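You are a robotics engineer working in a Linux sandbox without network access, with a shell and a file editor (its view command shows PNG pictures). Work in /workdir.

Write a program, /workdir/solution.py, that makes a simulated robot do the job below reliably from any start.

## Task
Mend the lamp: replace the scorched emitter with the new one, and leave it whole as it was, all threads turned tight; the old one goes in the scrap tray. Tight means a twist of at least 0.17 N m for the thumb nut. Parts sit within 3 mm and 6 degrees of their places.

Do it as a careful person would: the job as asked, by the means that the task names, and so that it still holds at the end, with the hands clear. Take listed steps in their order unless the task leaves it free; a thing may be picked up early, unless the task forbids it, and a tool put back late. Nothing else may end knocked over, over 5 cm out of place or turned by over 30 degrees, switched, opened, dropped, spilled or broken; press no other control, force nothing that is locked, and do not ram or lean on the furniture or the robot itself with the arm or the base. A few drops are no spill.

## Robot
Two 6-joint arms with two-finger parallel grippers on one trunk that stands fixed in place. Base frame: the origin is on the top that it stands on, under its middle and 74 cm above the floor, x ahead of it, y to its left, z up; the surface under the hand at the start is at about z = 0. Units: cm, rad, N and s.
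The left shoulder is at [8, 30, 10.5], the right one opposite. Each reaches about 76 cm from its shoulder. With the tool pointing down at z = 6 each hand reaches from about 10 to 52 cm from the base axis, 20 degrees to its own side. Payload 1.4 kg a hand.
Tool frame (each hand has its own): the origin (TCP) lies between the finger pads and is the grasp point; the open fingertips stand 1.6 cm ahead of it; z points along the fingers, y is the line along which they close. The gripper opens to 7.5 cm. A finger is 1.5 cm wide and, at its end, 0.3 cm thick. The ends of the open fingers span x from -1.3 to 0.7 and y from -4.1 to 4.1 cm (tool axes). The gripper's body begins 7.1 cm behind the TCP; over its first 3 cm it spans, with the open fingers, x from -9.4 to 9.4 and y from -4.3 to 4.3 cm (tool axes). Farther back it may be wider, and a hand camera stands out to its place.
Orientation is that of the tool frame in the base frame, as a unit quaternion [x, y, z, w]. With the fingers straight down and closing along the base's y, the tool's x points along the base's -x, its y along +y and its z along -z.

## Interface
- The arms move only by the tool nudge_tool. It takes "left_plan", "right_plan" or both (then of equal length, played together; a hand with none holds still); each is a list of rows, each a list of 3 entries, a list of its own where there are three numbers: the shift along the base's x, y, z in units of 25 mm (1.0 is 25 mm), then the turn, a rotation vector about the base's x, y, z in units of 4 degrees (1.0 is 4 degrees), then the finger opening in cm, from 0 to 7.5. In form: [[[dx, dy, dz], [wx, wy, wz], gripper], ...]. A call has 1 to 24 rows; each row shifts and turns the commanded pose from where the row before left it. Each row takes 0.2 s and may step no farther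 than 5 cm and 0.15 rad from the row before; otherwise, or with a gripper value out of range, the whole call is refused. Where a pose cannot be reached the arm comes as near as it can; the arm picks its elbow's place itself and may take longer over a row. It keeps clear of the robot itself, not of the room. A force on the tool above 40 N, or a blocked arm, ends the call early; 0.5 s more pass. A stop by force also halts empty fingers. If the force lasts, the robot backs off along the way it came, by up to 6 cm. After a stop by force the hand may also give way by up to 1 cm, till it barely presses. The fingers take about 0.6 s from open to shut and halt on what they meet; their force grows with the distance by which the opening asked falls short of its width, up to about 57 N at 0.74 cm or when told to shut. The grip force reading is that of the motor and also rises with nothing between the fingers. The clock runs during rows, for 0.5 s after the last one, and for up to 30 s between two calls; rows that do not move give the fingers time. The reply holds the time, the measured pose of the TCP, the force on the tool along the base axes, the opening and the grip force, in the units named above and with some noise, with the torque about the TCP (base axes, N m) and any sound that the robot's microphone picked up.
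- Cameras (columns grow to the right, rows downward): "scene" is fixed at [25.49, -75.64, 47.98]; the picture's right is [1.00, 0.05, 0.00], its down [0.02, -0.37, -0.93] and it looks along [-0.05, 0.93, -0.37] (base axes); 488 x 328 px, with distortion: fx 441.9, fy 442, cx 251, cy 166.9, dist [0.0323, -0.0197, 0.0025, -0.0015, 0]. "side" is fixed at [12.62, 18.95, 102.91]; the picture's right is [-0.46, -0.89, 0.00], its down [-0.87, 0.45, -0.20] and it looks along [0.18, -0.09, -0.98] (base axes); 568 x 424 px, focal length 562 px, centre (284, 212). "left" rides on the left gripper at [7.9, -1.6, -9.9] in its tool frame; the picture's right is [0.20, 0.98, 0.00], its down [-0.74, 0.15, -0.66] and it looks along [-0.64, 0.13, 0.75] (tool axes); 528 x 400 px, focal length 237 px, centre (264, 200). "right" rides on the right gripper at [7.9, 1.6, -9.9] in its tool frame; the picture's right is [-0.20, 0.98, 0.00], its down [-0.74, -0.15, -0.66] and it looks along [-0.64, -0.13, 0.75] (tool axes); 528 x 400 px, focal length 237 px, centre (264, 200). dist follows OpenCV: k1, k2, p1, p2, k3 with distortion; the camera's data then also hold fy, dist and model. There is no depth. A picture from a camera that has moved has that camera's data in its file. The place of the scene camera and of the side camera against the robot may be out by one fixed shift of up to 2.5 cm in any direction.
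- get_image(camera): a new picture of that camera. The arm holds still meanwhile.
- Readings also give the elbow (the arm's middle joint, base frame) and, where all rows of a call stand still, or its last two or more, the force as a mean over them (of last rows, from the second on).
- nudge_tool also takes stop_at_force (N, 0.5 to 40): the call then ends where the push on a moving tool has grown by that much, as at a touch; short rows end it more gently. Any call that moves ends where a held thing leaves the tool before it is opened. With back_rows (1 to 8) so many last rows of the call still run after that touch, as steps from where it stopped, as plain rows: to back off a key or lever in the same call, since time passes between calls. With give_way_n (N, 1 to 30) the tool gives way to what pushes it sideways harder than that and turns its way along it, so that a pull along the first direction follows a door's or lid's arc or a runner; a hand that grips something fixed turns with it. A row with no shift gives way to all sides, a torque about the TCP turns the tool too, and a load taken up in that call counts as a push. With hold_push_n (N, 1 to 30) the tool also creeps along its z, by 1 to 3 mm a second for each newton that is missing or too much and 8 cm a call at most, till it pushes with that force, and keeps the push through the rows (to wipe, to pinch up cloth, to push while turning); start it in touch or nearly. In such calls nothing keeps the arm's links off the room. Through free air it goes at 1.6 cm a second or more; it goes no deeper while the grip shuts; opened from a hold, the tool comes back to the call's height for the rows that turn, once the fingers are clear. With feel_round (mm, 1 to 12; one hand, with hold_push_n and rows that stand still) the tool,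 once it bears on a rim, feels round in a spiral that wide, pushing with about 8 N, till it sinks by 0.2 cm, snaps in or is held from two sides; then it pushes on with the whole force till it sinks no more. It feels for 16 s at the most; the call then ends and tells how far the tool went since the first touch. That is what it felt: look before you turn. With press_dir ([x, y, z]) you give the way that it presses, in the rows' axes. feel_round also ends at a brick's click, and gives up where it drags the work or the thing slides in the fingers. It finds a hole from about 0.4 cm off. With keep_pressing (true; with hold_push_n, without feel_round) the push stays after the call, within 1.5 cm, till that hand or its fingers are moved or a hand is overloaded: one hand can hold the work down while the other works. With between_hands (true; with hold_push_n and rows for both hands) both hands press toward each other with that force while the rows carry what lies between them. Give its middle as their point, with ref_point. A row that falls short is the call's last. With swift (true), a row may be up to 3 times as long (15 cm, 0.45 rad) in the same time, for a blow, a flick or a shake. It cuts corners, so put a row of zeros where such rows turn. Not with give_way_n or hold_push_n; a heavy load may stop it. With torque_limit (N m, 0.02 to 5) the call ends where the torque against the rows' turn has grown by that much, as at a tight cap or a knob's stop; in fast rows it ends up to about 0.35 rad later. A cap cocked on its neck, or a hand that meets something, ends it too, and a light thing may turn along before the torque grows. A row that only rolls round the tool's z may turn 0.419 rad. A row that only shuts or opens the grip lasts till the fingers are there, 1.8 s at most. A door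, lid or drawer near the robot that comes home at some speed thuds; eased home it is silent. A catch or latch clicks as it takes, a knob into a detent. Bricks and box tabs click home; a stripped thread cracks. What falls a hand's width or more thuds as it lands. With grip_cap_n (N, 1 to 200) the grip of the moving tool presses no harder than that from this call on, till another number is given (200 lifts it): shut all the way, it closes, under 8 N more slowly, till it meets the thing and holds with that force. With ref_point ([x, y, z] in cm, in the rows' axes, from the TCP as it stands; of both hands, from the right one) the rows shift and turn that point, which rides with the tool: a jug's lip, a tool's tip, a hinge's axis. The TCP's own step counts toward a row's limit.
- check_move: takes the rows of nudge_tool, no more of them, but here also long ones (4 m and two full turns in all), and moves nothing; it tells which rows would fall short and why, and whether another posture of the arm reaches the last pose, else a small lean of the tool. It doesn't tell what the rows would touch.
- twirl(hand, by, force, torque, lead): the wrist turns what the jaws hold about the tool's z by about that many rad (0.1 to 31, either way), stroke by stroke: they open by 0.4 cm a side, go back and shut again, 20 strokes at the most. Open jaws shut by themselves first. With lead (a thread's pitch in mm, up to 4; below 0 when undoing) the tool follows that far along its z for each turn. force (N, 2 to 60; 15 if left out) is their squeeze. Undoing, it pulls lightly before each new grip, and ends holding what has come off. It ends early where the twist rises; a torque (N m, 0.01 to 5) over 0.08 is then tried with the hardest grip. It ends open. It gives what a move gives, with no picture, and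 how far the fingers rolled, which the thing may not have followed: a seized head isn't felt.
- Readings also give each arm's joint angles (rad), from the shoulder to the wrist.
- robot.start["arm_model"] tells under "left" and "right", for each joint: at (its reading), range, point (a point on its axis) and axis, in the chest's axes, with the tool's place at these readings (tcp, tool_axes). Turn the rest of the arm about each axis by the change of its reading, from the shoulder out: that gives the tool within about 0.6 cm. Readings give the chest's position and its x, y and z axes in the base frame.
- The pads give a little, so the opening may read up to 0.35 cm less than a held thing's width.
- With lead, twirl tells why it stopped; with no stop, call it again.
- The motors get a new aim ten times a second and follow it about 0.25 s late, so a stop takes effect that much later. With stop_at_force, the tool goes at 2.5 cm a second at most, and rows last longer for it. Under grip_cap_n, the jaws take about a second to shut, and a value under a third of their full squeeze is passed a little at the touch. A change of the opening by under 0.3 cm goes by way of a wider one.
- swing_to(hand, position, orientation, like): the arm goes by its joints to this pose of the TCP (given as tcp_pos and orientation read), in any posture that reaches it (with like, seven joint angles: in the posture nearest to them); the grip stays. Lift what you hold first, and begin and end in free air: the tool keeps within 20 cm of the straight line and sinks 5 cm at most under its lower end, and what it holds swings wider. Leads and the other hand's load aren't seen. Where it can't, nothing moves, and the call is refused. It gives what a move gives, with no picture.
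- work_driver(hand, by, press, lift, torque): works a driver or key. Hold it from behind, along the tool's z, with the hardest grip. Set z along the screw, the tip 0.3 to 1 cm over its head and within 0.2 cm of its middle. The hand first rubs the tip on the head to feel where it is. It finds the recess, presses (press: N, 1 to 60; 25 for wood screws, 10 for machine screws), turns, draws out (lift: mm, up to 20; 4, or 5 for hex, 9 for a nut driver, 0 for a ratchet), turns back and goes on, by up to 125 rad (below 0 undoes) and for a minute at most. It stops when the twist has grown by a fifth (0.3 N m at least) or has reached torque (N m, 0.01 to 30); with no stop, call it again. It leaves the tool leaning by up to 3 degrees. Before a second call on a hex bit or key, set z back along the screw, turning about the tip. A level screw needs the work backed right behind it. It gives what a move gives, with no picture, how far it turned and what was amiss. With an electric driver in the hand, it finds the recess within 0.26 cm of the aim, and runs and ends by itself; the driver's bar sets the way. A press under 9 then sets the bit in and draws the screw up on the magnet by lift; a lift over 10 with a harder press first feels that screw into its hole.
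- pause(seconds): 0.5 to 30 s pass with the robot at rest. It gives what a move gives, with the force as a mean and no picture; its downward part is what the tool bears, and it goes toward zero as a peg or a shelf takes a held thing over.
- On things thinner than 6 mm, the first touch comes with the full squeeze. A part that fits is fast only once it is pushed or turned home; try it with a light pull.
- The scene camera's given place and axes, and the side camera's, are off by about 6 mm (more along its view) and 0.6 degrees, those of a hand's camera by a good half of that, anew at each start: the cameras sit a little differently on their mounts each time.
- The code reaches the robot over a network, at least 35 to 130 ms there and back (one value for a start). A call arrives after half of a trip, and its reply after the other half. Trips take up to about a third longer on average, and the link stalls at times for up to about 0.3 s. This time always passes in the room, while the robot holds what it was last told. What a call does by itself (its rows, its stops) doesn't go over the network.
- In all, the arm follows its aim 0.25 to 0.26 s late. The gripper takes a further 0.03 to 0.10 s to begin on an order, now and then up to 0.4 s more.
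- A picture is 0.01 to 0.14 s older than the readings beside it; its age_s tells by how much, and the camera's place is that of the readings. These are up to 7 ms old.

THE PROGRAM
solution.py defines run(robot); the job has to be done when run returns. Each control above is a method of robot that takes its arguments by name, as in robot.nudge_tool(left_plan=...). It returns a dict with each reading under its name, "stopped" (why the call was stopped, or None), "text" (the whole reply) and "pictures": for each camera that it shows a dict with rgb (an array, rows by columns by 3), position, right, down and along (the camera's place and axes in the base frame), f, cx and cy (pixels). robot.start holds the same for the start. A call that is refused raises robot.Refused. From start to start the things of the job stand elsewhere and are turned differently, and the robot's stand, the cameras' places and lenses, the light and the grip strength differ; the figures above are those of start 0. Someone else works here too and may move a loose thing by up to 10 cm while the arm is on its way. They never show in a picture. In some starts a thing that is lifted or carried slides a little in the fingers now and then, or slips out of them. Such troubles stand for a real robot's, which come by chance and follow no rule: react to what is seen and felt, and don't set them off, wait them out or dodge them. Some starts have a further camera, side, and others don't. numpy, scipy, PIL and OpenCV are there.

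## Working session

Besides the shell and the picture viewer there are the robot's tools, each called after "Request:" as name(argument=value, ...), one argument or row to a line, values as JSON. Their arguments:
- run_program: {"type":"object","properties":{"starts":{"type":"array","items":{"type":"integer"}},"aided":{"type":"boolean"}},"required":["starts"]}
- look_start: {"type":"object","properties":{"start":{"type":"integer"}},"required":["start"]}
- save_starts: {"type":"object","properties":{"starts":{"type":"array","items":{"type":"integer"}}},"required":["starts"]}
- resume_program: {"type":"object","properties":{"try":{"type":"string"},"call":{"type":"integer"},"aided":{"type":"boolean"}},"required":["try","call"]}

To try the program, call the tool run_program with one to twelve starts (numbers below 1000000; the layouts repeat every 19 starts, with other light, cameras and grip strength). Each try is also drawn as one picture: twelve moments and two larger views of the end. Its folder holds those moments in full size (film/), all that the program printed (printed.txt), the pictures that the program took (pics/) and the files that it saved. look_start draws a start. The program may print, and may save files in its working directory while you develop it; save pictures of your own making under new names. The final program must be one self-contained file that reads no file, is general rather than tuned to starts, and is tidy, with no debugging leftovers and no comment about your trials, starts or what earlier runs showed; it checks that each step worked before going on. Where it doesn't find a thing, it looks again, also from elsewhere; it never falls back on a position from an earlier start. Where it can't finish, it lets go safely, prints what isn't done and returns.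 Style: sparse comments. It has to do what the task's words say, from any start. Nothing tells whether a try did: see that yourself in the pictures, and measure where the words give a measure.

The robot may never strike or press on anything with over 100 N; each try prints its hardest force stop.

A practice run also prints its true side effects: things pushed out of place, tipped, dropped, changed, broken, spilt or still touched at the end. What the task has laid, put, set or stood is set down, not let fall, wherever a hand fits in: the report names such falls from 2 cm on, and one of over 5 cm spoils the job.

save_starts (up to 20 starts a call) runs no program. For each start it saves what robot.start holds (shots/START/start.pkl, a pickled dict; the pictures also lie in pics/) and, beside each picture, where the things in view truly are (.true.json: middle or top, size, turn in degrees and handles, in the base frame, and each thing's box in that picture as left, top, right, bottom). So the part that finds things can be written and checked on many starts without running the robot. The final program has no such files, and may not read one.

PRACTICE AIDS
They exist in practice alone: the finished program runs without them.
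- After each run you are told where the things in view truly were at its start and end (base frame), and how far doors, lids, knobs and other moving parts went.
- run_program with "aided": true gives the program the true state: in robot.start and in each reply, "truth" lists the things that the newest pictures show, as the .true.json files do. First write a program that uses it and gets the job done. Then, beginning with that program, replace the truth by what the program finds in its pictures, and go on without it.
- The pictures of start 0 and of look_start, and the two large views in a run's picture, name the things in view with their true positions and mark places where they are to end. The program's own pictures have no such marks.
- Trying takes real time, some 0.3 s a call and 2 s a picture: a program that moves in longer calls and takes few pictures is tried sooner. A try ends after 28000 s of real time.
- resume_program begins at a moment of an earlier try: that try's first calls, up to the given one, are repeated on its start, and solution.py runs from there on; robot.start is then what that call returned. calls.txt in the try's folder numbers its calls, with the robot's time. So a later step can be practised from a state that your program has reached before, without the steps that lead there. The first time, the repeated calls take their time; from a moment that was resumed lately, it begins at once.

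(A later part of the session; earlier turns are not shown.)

Request:
run_program(
  starts=[6000,6001,6002,6003,6004,6005,6006,6007,6008,6009],
)

```text
start 6000: the program ran to its end; ended at 760 s after 400 calls; force stops 0; side effects: none; picture: runs/045_start6000/film.png
truly, at the start (base frame, cm): new emitter middle [21.4, -9.8, 0.6], turned -14.0 degrees; window frame middle [33.8, -10.5, 6.7], turned -90.0 degrees; thumb nut middle [33.8, -7.1, 7.9], turned -90.0 degrees; thumb nut middle [33.8, -13.9, 7.9], turned -90.0 degrees; scorched emitter middle [33.8, -10.5, 5.6], turned -90.0 degrees; lamp scrap top [26.6, -25.8, 0.4], turned 173.0 degrees; scrap tray middle [26.6, -25.8, 1.5], turned 173.0 degrees; leaflet middle [53.1, -2.2, 13.3], turned -80.0 degrees
truly, at the end (base frame, cm): new emitter middle [33.8, -10.5, 5.6], turned 90.0 degrees; window frame middle [33.8, -10.4, 6.7], turned -89.0 degrees; thumb nut middle [33.8, -7.1, 7.9], turned 89.0 degrees; thumb nut middle [33.8, -13.9, 7.9], turned 155.0 degrees; scorched emitter middle [26.7, -25.9, 1.0], turned -101.0 degrees; lamp scrap top [26.6, -25.8, 0.4], turned 172.0 degrees; scrap tray middle [26.6, -25.8, 1.5], turned 172.0 degrees; check valve middle [30.8, -64.5, 1.5], turned -90.0 degrees; check valve middle [31.4, -69.5, 1.5], turned -90.0 degrees; check valve middle [30.8, -74.5, 1.5], turned -90.0 degrees
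The lamp is mended.

start 6001: the program ran to its end; ended at 751 s after 405 calls; force stops 0; side effects: none; picture: runs/045_start6001/film.png
truly, at the start (base frame, cm): new emitter middle [35.4, -3.4, 0.6], turned -17.0 degrees; window frame middle [28.8, -5.5, 6.7], turned -90.0 degrees; thumb nut middle [28.8, -2.1, 7.9], turned -90.0 degrees; thumb nut middle [28.8, -8.9, 7.9], turned -90.0 degrees; scorched emitter middle [28.8, -5.5, 5.6], turned -90.0 degrees; lamp scrap top [34.5, -24.7, 0.4], turned -162.0 degrees; scrap tray middle [34.5, -24.7, 1.5], turned -162.0 degrees; dosing tip middle [35.8, -60.3, 2.6], turned -90.0 degrees; leaflet middle [58.6, -0.4, 13.3], turned -103.0 degrees; check valve middle [25.8, -59.5, 1.5], turned -90.0 degrees; tip board middle [35.8, -64.5, 0.9], turned -90.0 degrees
truly, at the end (base frame, cm): new emitter middle [28.8, -5.5, 5.6], turned 90.0 degrees; window frame middle [28.8, -5.5, 6.7], turned -89.0 degrees; thumb nut middle [28.8, -2.1, 7.9], turned 104.0 degrees; thumb nut middle [28.8, -8.9, 7.9], turned 75.0 degrees; scorched emitter middle [34.5, -24.6, 1.0], turned -100.0 degrees; lamp scrap top [34.5, -24.7, 0.4], turned -162.0 degrees; scrap tray middle [34.5, -24.7, 1.5], turned -162.0 degrees; check valve middle [25.8, -59.5, 1.5], turned -90.0 degrees; dosing tip middle [35.8, -60.3, 2.6], turned -90.0 degrees; check valve middle [26.4, -64.5, 1.5], turned -90.0 degrees; tip board middle [35.8, -64.5, 0.9], turned -90.0 degrees; check valve middle [25.8, -69.5, 1.5], turned -90.0 degrees
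The lamp is mended.

start 6002: the program ran to its end; ended at 788 s after 405 calls; force stops 0; side effects: none; picture: runs/045_start6002/film.png
truly, at the start (base frame, cm): new emitter middle [42.2, 15.2, 0.6], turned -5.0 degrees; window frame middle [33.8, 19.5, 6.7], turned -90.0 degrees; thumb nut middle [33.8, 22.9, 7.9], turned -90.0 degrees; thumb nut middle [33.8, 16.1, 7.9], turned -90.0 degrees; scorched emitter middle [33.8, 19.5, 5.6], turned -90.0 degrees; lamp scrap top [34.8, -9.5, 0.4], turned -90.0 degrees; dosing tip middle [40.8, -35.3, 2.6], turned -90.0 degrees; dosing tip middle [40.8, -39.5, 2.6], turned -90.0 degrees; check valve middle [30.8, -34.5, 1.5], turned -90.0 degrees; tip board middle [40.8, -39.5, 0.9], turned -90.0 degrees; check valve middle [31.4, -39.5, 1.5], turned -90.0 degrees; dosing tip middle [40.8, -43.7, 2.6], turned -90.0 degrees; check valve middle [30.8, -44.5, 1.5], turned -90.0 degrees; leaflet middle [63.5, 27.6, 13.3], turned -96.0 degrees; scrap tray middle [34.8, -9.5, 1.5], turned -90.0 degrees; leaflet middle [62.7, -62.5, 13.3], turned -90.0 degrees
truly, at the end (base frame, cm): new emitter middle [33.8, 19.5, 5.6], turned -90.0 degrees; window frame middle [33.8, 19.5, 6.7], turned -90.0 degrees; thumb nut middle [33.8, 22.9, 7.9], turned 100.0 degrees; thumb nut middle [33.8, 16.1, 7.9], turned 71.0 degrees; scorched emitter middle [34.8, -9.7, 1.0], turned -70.0 degrees; lamp scrap top [34.8, -9.5, 0.4], turned -90.0 degrees; check valve middle [31.4, -39.5, 1.5], turned -90.0 degrees; check valve middle [30.8, -34.5, 1.5], turned -90.0 degrees; check valve middle [30.8, -44.5, 1.5], turned -90.0 degrees; dosing tip middle [40.8, -39.5, 2.6], turned -90.0 degrees; dosing tip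 middle [40.8, -35.3, 2.6], turned -90.0 degrees; dosing tip middle [40.8, -43.7, 2.6], turned -90.0 degrees; tip board middle [40.8, -39.5, 0.9], turned -90.0 degrees; scrap tray middle [34.8, -9.5, 1.5], turned -90.0 degrees; leaflet middle [63.5, 27.6, 13.3], turned -96.0 degrees; leaflet middle [62.7, -62.5, 13.3], turned -90.0 degrees
The lamp is mended.

start 6003: the program ran to its end; ended at 810 s after 428 calls; force stops 0; side effects: none; picture: runs/045_start6003/film.png
truly, at the start (base frame, cm): new emitter middle [23.4, -16.1, 0.6], turned 137.0 degrees; window frame middle [28.8, -5.5, 6.7], turned -90.0 degrees; thumb nut middle [28.8, -2.1, 7.9], turned -90.0 degrees; thumb nut middle [28.8, -8.9, 7.9], turned -90.0 degrees; scorched emitter middle [28.8, -5.5, 5.6], turned -90.0 degrees; lamp scrap top [35.7, -22.6, 0.4], turned -14.0 degrees; scrap tray middle [35.7, -22.6, 1.5], turned -14.0 degrees; leaflet middle [54.3, -0.8, 13.3], turned -88.0 degrees; dosing tip middle [35.8, -60.3, 2.6], turned -90.0 degrees; check valve middle [25.8, -59.5, 1.5], turned -90.0 degrees; dosing tip middle [35.8, -64.5, 2.6], turned -90.0 degrees; tip board middle [35.8, -64.5, 0.9], turned -90.0 degrees; check valve middle [26.4, -64.5, 1.5], turned -90.0 degrees; check valve middle [25.8, -69.5, 1.5], turned -90.0 degrees
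truly, at the end (base frame, cm): new emitter middle [28.8, -5.5, 5.6], turned -90.0 degrees; window frame middle [28.8, -5.6, 6.7], turned -91.0 degrees; thumb nut middle [28.8, -2.1, 7.9], turned 92.0 degrees; thumb nut middle [28.8, -8.9, 7.9], turned 92.0 degrees; scorched emitter middle [35.3, -22.5, 1.0], turned -98.0 degrees; lamp scrap top [35.7, -22.6, 0.4], turned -14.0 degrees; scrap tray middle [35.7, -22.6, 1.5], turned -14.0 degrees; check valve middle [25.8, -59.5, 1.5], turned -90.0 degrees; dosing tip middle [35.8, -60.3, 2.6], turned -90.0 degrees; check valve middle [26.4, -64.5, 1.5], turned -90.0 degrees; dosing tip middle [35.8, -64.5, 2.6], turned -90.0 degrees; tip board middle [35.8, -64.5, 0.9], turned -90.0 degrees; check valve middle [25.8, -69.5, 1.5], turned -90.0 degrees
The lamp is mended.

start 6004: the program ran to its end; ended at 792 s after 416 calls; force stops 0; side effects: none; picture: runs/045_start6004/film.png
truly, at the start (base frame, cm): new emitter middle [20.9, 11.8, 0.6], turned 94.0 degrees; window frame middle [33.8, 19.5, 6.7], turned -90.0 degrees; thumb nut middle [33.8, 22.9, 7.9], turned -90.0 degrees; thumb nut middle [33.8, 16.1, 7.9], turned -90.0 degrees; scorched emitter middle [33.8, 19.5, 5.6], turned -90.0 degrees; lamp scrap top [34.8, -9.5, 0.4], turned -90.0 degrees; dosing tip middle [40.8, -35.3, 2.6], turned -90.0 degrees; dosing tip middle [40.8, -39.5, 2.6], turned -90.0 degrees; check valve middle [30.8, -34.5, 1.5], turned -90.0 degrees; tip board middle [40.8, -39.5, 0.9], turned -90.0 degrees; check valve middle [31.4, -39.5, 1.5], turned -90.0 degrees; dosing tip middle [40.8, -43.7, 2.6], turned -90.0 degrees; check valve middle [30.8, -44.5, 1.5], turned -90.0 degrees; leaflet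 middle [62.5, 28.1, 13.3], turned -74.0 degrees; scrap tray middle [34.8, -9.5, 1.5], turned -90.0 degrees; leaflet middle [62.7, -62.5, 13.3], turned -90.0 degrees
truly, at the end (base frame, cm): new emitter middle [33.8, 19.5, 5.6], turned 90.0 degrees; window frame middle [33.8, 19.5, 6.7], turned -90.0 degrees; thumb nut middle [33.8, 22.9, 7.9], turned 101.0 degrees; thumb nut middle [33.8, 16.1, 7.9], turned 162.0 degrees; scorched emitter middle [34.7, -9.6, 1.0], turned -88.0 degrees; lamp scrap top [34.8, -9.5, 0.4], turned -90.0 degrees; check valve middle [31.4, -39.5, 1.5], turned -90.0 degrees; check valve middle [30.8, -34.5, 1.5], turned -90.0 degrees; check valve middle [30.8, -44.5, 1.5], turned -90.0 degrees; dosing tip middle [40.8, -39.5, 2.6], turned -90.0 degrees; dosing tip middle [40.8, -35.3, 2.6], turned -90.0 degrees; dosing tip middle [40.8, -43.7, 2.6], turned -90.0 degrees; tip board middle [40.8, -39.5, 0.9], turned -90.0 degrees; scrap tray middle [34.8, -9.5, 1.5], turned -90.0 degrees; leaflet middle [62.5, 28.1, 13.3], turned -74.0 degrees; leaflet middle [62.7, -62.5, 13.3], turned -90.0 degrees
The lamp is mended.

start 6005: the program ran to its end; ended at 778 s after 424 calls; force stops 0; side effects: none; picture: runs/045_start6005/film.png
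truly, at the start (base frame, cm): new emitter middle [34.2, -22.4, 0.6], turned 10.0 degrees; window frame middle [33.8, -10.5, 6.7], turned -90.0 degrees; thumb nut middle [33.8, -7.1, 7.9], turned -90.0 degrees; thumb nut middle [33.8, -13.9, 7.9], turned -90.0 degrees; scorched emitter middle [33.8, -10.5, 5.6], turned -90.0 degrees; lamp scrap top [33.6, -35.7, 0.4], turned -64.0 degrees; scrap tray middle [33.6, -35.7, 1.5], turned -64.0 degrees; leaflet middle [55.6, -2.7, 13.3], turned -73.0 degrees; check valve middle [31.4, -69.5, 1.5], turned -90.0 degrees
truly, at the end (base frame, cm): new emitter middle [33.8, -10.5, 5.6], turned 90.0 degrees; window frame middle [33.8, -10.5, 6.7], turned -89.0 degrees; thumb nut middle [33.8, -7.1, 7.9], turned 81.0 degrees; thumb nut middle [33.8, -13.9, 7.9], turned 68.0 degrees; scorched emitter middle [33.3, -35.9, 1.0], turned -106.0 degrees; lamp scrap top [33.6, -35.7, 0.4], turned -64.0 degrees; scrap tray middle [33.6, -35.7, 1.5], turned -64.0 degrees; check valve middle [30.8, -64.5, 1.5], turned -90.0 degrees; check valve middle [31.4, -69.5, 1.5], turned -90.0 degrees; tip board middle [40.8, -69.5, 0.9], turned -90.0 degrees; check valve middle [30.8, -74.5, 1.5], turned -90.0 degrees
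The lamp is mended.

start 6006: the program ran to its end; ended at 783 s after 409 calls; force stops 0; side effects: none; picture: runs/045_start6006/film.png
truly, at the start (base frame, cm): new emitter middle [29.1, 5.1, 0.6], turned 160.0 degrees; window frame middle [28.8, -5.5, 6.7], turned -90.0 degrees; thumb nut middle [28.8, -2.1, 7.9], turned -90.0 degrees; thumb nut middle [28.8, -8.9, 7.9], turned -90.0 degrees; scorched emitter middle [28.8, -5.5, 5.6], turned -90.0 degrees; lamp scrap top [35.4, -24.6, 0.4], turned -7.0 degrees; scrap tray middle [35.4, -24.6, 1.5], turned -7.0 degrees; leaflet middle [54.6, 6.9, 13.3], turned -79.0 degrees; check valve middle [25.8, -59.5, 1.5], turned -90.0 degrees; check valve middle [26.4, -64.5, 1.5], turned -90.0 degrees; check valve middle [25.8, -69.5, 1.5], turned -90.0 degrees
truly, at the end (base frame, cm): new emitter middle [28.8, -5.5, 5.6], turned -90.0 degrees; window frame middle [28.8, -5.5, 6.7], turned -89.0 degrees; thumb nut middle [28.8, -2.1, 7.9], turned 85.0 degrees; thumb nut middle [28.8, -8.9, 7.9], turned 43.0 degrees; scorched emitter middle [35.3, -24.7, 1.0], turned -101.0 degrees; lamp scrap top [35.4, -24.6, 0.4], turned -7.0 degrees; scrap tray middle [35.4, -24.6, 1.5], turned -7.0 degrees; check valve middle [25.8, -59.5, 1.5], turned -90.0 degrees; check valve middle [26.4, -64.5, 1.5], turned -90.0 degrees; tip board middle [35.8, -64.5, 0.9], turned -90.0 degrees; check valve middle [25.8, -69.5, 1.5], turned -90.0 degrees; leaflet middle [54.6, 6.9, 13.3], turned -79.0 degrees
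The lamp is mended.

start 6007: the program ran to its end; ended at 840 s after 426 calls; force stops 0; side effects: none; picture: runs/045_start6007/film.png
truly, at the start (base frame, cm): new emitter middle [13.8, -13.4, 0.6], turned 50.0 degrees; window frame middle [28.8, -5.5, 6.7], turned -90.0 degrees; thumb nut middle [28.8, -2.1, 7.9], turned -90.0 degrees; thumb nut middle [28.8, -8.9, 7.9], turned -90.0 degrees; scorched emitter middle [28.8, -5.5, 5.6], turned -90.0 degrees; lamp scrap top [36.3, -19.2, 0.4], turned 24.0 degrees; scrap tray middle [36.3, -19.2, 1.5], turned 24.0 degrees; leaflet middle [59.7, -5.3, 13.3], turned -94.0 degrees; dosing tip middle [35.8, -60.3, 2.6], turned -90.0 degrees; check valve middle [25.8, -59.5, 1.5], turned -90.0 degrees; dosing tip middle [35.8, -64.5, 2.6], turned -90.0 degrees; tip board middle [35.8, -64.5, 0.9], turned -90.0 degrees; check valve middle [26.4, -64.5, 1.5], turned -90.0 degrees; dosing tip middle [35.8, -68.7, 2.6], turned -90.0 degrees; check valve middle [25.8, -69.5, 1.5], turned -90.0 degrees
truly, at the end (base frame, cm): new emitter middle [28.8, -5.5, 5.6], turned 90.0 degrees; window frame middle [28.8, -5.5, 6.7], turned -89.0 degrees; thumb nut middle [28.8, -2.1, 7.9], turned 83.0 degrees; thumb nut middle [28.8, -8.9, 7.9], turned 107.0 degrees; scorched emitter middle [36.4, -19.6, 1.0], turned -127.0 degrees; lamp scrap top [36.3, -19.2, 0.4], turned 24.0 degrees; check valve middle [25.8, -59.5, 1.5], turned -90.0 degrees; dosing tip middle [35.8, -60.3, 2.6], turned -90.0 degrees; scrap tray middle [36.3, -19.2, 1.5], turned 24.0 degrees; check valve middle [26.4, -64.5, 1.5], turned -90.0 degrees; dosing tip middle [35.8, -64.5, 2.6], turned -90.0 degrees; tip board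 middle [35.8, -64.5, 0.9], turned -90.0 degrees; check valve middle [25.8, -69.5, 1.5], turned -90.0 degrees; dosing tip middle [35.8, -68.7, 2.6], turned -90.0 degrees
The lamp is mended.

start 6008: the program ran to its end; ended at 829 s after 434 calls; force stops 0; side effects: none; picture: runs/045_start6008/film.png
truly, at the start (base frame, cm): new emitter middle [24.4, 18.5, 0.6], turned 164.0 degrees; window frame middle [33.8, 19.5, 6.7], turned -90.0 degrees; thumb nut middle [33.8, 22.9, 7.9], turned -90.0 degrees; thumb nut middle [33.8, 16.1, 7.9], turned -90.0 degrees; scorched emitter middle [33.8, 19.5, 5.6], turned -90.0 degrees; lamp scrap top [34.8, -9.5, 0.4], turned -90.0 degrees; dosing tip middle [40.8, -35.3, 2.6], turned -90.0 degrees; dosing tip middle [40.8, -39.5, 2.6], turned -90.0 degrees; check valve middle [30.8, -34.5, 1.5], turned -90.0 degrees; tip board middle [40.8, -39.5, 0.9], turned -90.0 degrees; leaflet middle [55.3, 33.4, 13.3], turned -99.0 degrees; check valve middle [31.4, -39.5, 1.5], turned -90.0 degrees; dosing tip middle [40.8, -43.7, 2.6], turned -90.0 degrees; check valve middle [30.8, -44.5, 1.5], turned -90.0 degrees; scrap tray middle [34.8, -9.5, 1.5], turned -90.0 degrees; leaflet middle [62.7, -62.5, 13.3], turned -90.0 degrees
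truly, at the end (base frame, cm): new emitter middle [33.8, 19.5, 5.6], turned 90.0 degrees; window frame middle [33.8, 19.5, 6.7], turned 90.0 degrees; thumb nut middle [33.8, 22.9, 7.9], turned 99.0 degrees; thumb nut middle [33.8, 16.1, 7.9], turned 45.0 degrees; scorched emitter middle [34.5, -9.0, 1.0], turned -88.0 degrees; lamp scrap top [34.8, -9.5, 0.4], turned -90.0 degrees; check valve middle [31.4, -39.5, 1.5], turned -90.0 degrees; check valve middle [30.8, -44.5, 1.5], turned -90.0 degrees; check valve middle [30.8, -34.5, 1.5], turned -90.0 degrees; dosing tip middle [40.8, -39.5, 2.6], turned -90.0 degrees; dosing tip middle [40.8, -43.7, 2.6], turned -90.0 degrees; dosing tip middle [40.8, -35.3, 2.6], turned -90.0 degrees; tip board middle [40.8, -39.5, 0.9], turned -90.0 degrees; leaflet middle [55.3, 33.4, 13.3], turned -99.0 degrees; scrap tray middle [34.8, -9.5, 1.5], turned -90.0 degrees; leaflet middle [62.7, -62.5, 13.3], turned -90.0 degrees
The lamp is mended.

start 6009: the program ran to its end; ended at 767 s after 411 calls; force stops 0; side effects: none; picture: runs/045_start6009/film.png
truly, at the start (base frame, cm): new emitter middle [18.1, -2.8, 0.6], turned 142.0 degrees; window frame middle [28.8, -5.5, 6.7], turned -90.0 degrees; thumb nut middle [28.8, -2.1, 7.9], turned -90.0 degrees; thumb nut middle [28.8, -8.9, 7.9], turned -90.0 degrees; scorched emitter middle [28.8, -5.5, 5.6], turned -90.0 degrees; lamp scrap top [32.8, -22.8, 0.4], turned -99.0 degrees; scrap tray middle [32.8, -22.8, 1.5], turned -99.0 degrees; leaflet middle [57.0, -7.2, 13.3], turned -77.0 degrees
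truly, at the end (base frame, cm): new emitter middle [28.8, -5.5, 5.6], turned -90.0 degrees; window frame middle [28.8, -5.5, 6.7], turned -89.0 degrees; thumb nut middle [28.8, -2.1, 7.9], turned 100.0 degrees; thumb nut middle [28.8, -8.9, 7.9], turned 54.0 degrees; scorched emitter middle [32.8, -22.8, 1.0], turned -96.0 degrees; lamp scrap top [32.8, -22.8, 0.4], turned -99.0 degrees; scrap tray middle [32.8, -22.8, 1.5], turned -99.0 degrees; check valve middle [25.8, -59.5, 1.5], turned -90.0 degrees; check valve middle [26.4, -64.5, 1.5], turned -90.0 degrees; tip board middle [35.8, -64.5, 0.9], turned -90.0 degrees; check valve middle [25.8, -69.5, 1.5], turned -90.0 degrees; leaflet middle [57.0, -7.2, 13.3], turned -77.0 degrees
The lamp is mended.
```

```bash
cd /workdir && for s in 6000 6001 6002 6003 6004 6005 6006 6007 6008 6009; do d=runs/045_start$s; echo $s swings $(grep -c swing_to $d/calls.txt) twirl $(grep -c twirl $d/calls.txt) pics $(ls $d/pics/*.png | wc -l); done; head -30 runs/045_start6008/calls.txt; grep swing_to runs/045_start6008/calls.txt | cut -c1-160; ls runs/045_start6008
```

```text
6000 swings 11 twirl 0 pics 123
6001 swings 11 twirl 0 pics 127
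6002 swings 11 twirl 0 pics 124
6003 swings 11 twirl 0 pics 137
6004 swings 11 twirl 0 pics 128
6005 swings 11 twirl 0 pics 133
6006 swings 11 twirl 0 pics 127
6007 swings 12 twirl 0 pics 138
6008 swings 12 twirl 0 pics 137
6009 swings 11 twirl 0 pics 130
1 3.2 s nudge_tool
2 5.7 s nudge_tool
3 8.5 s nudge_tool
4 8.5 s get_image
5 13.5 s nudge_tool
6 16.3 s nudge_tool
7 16.3 s get_image
8 20.0 s nudge_tool
9 20.1 s get_image
10 23.1 s nudge_tool
11 23.1 s get_image
12 27.4 s nudge_tool
13 27.5 s get_image
14 31.7 s nudge_tool
15 31.8 s get_image
16 35.9 s nudge_tool
17 35.9 s get_image
18 38.9 s nudge_tool
19 39.0 s get_image
20 43.5 s nudge_tool
21 43.5 s get_image
22 45.3 s nudge_tool
23 45.3 s get_image
24 47.5 s nudge_tool
25 47.5 s get_image
26 49.3 s nudge_tool
27 49.4 s get_image
28 67.7 s swing_to
29 72.8 s nudge_tool
30 72.8 s get_image
28 67.7 s swing_to
79 186.8 s swing_to
132 311.8 s swing_to
140 324.7 s swing_to
159 376.7 s swing_to
177 410.3 s swing_to
210 444.4 s swing_to
239 481.9 s swing_to
291 594.8 s swing_to
350 714.5 s swing_to
425 812.3 s swing_to
430 817.4 s swing_to
calls.txt
film
film.png
pics
printed.txt
solution.py
```

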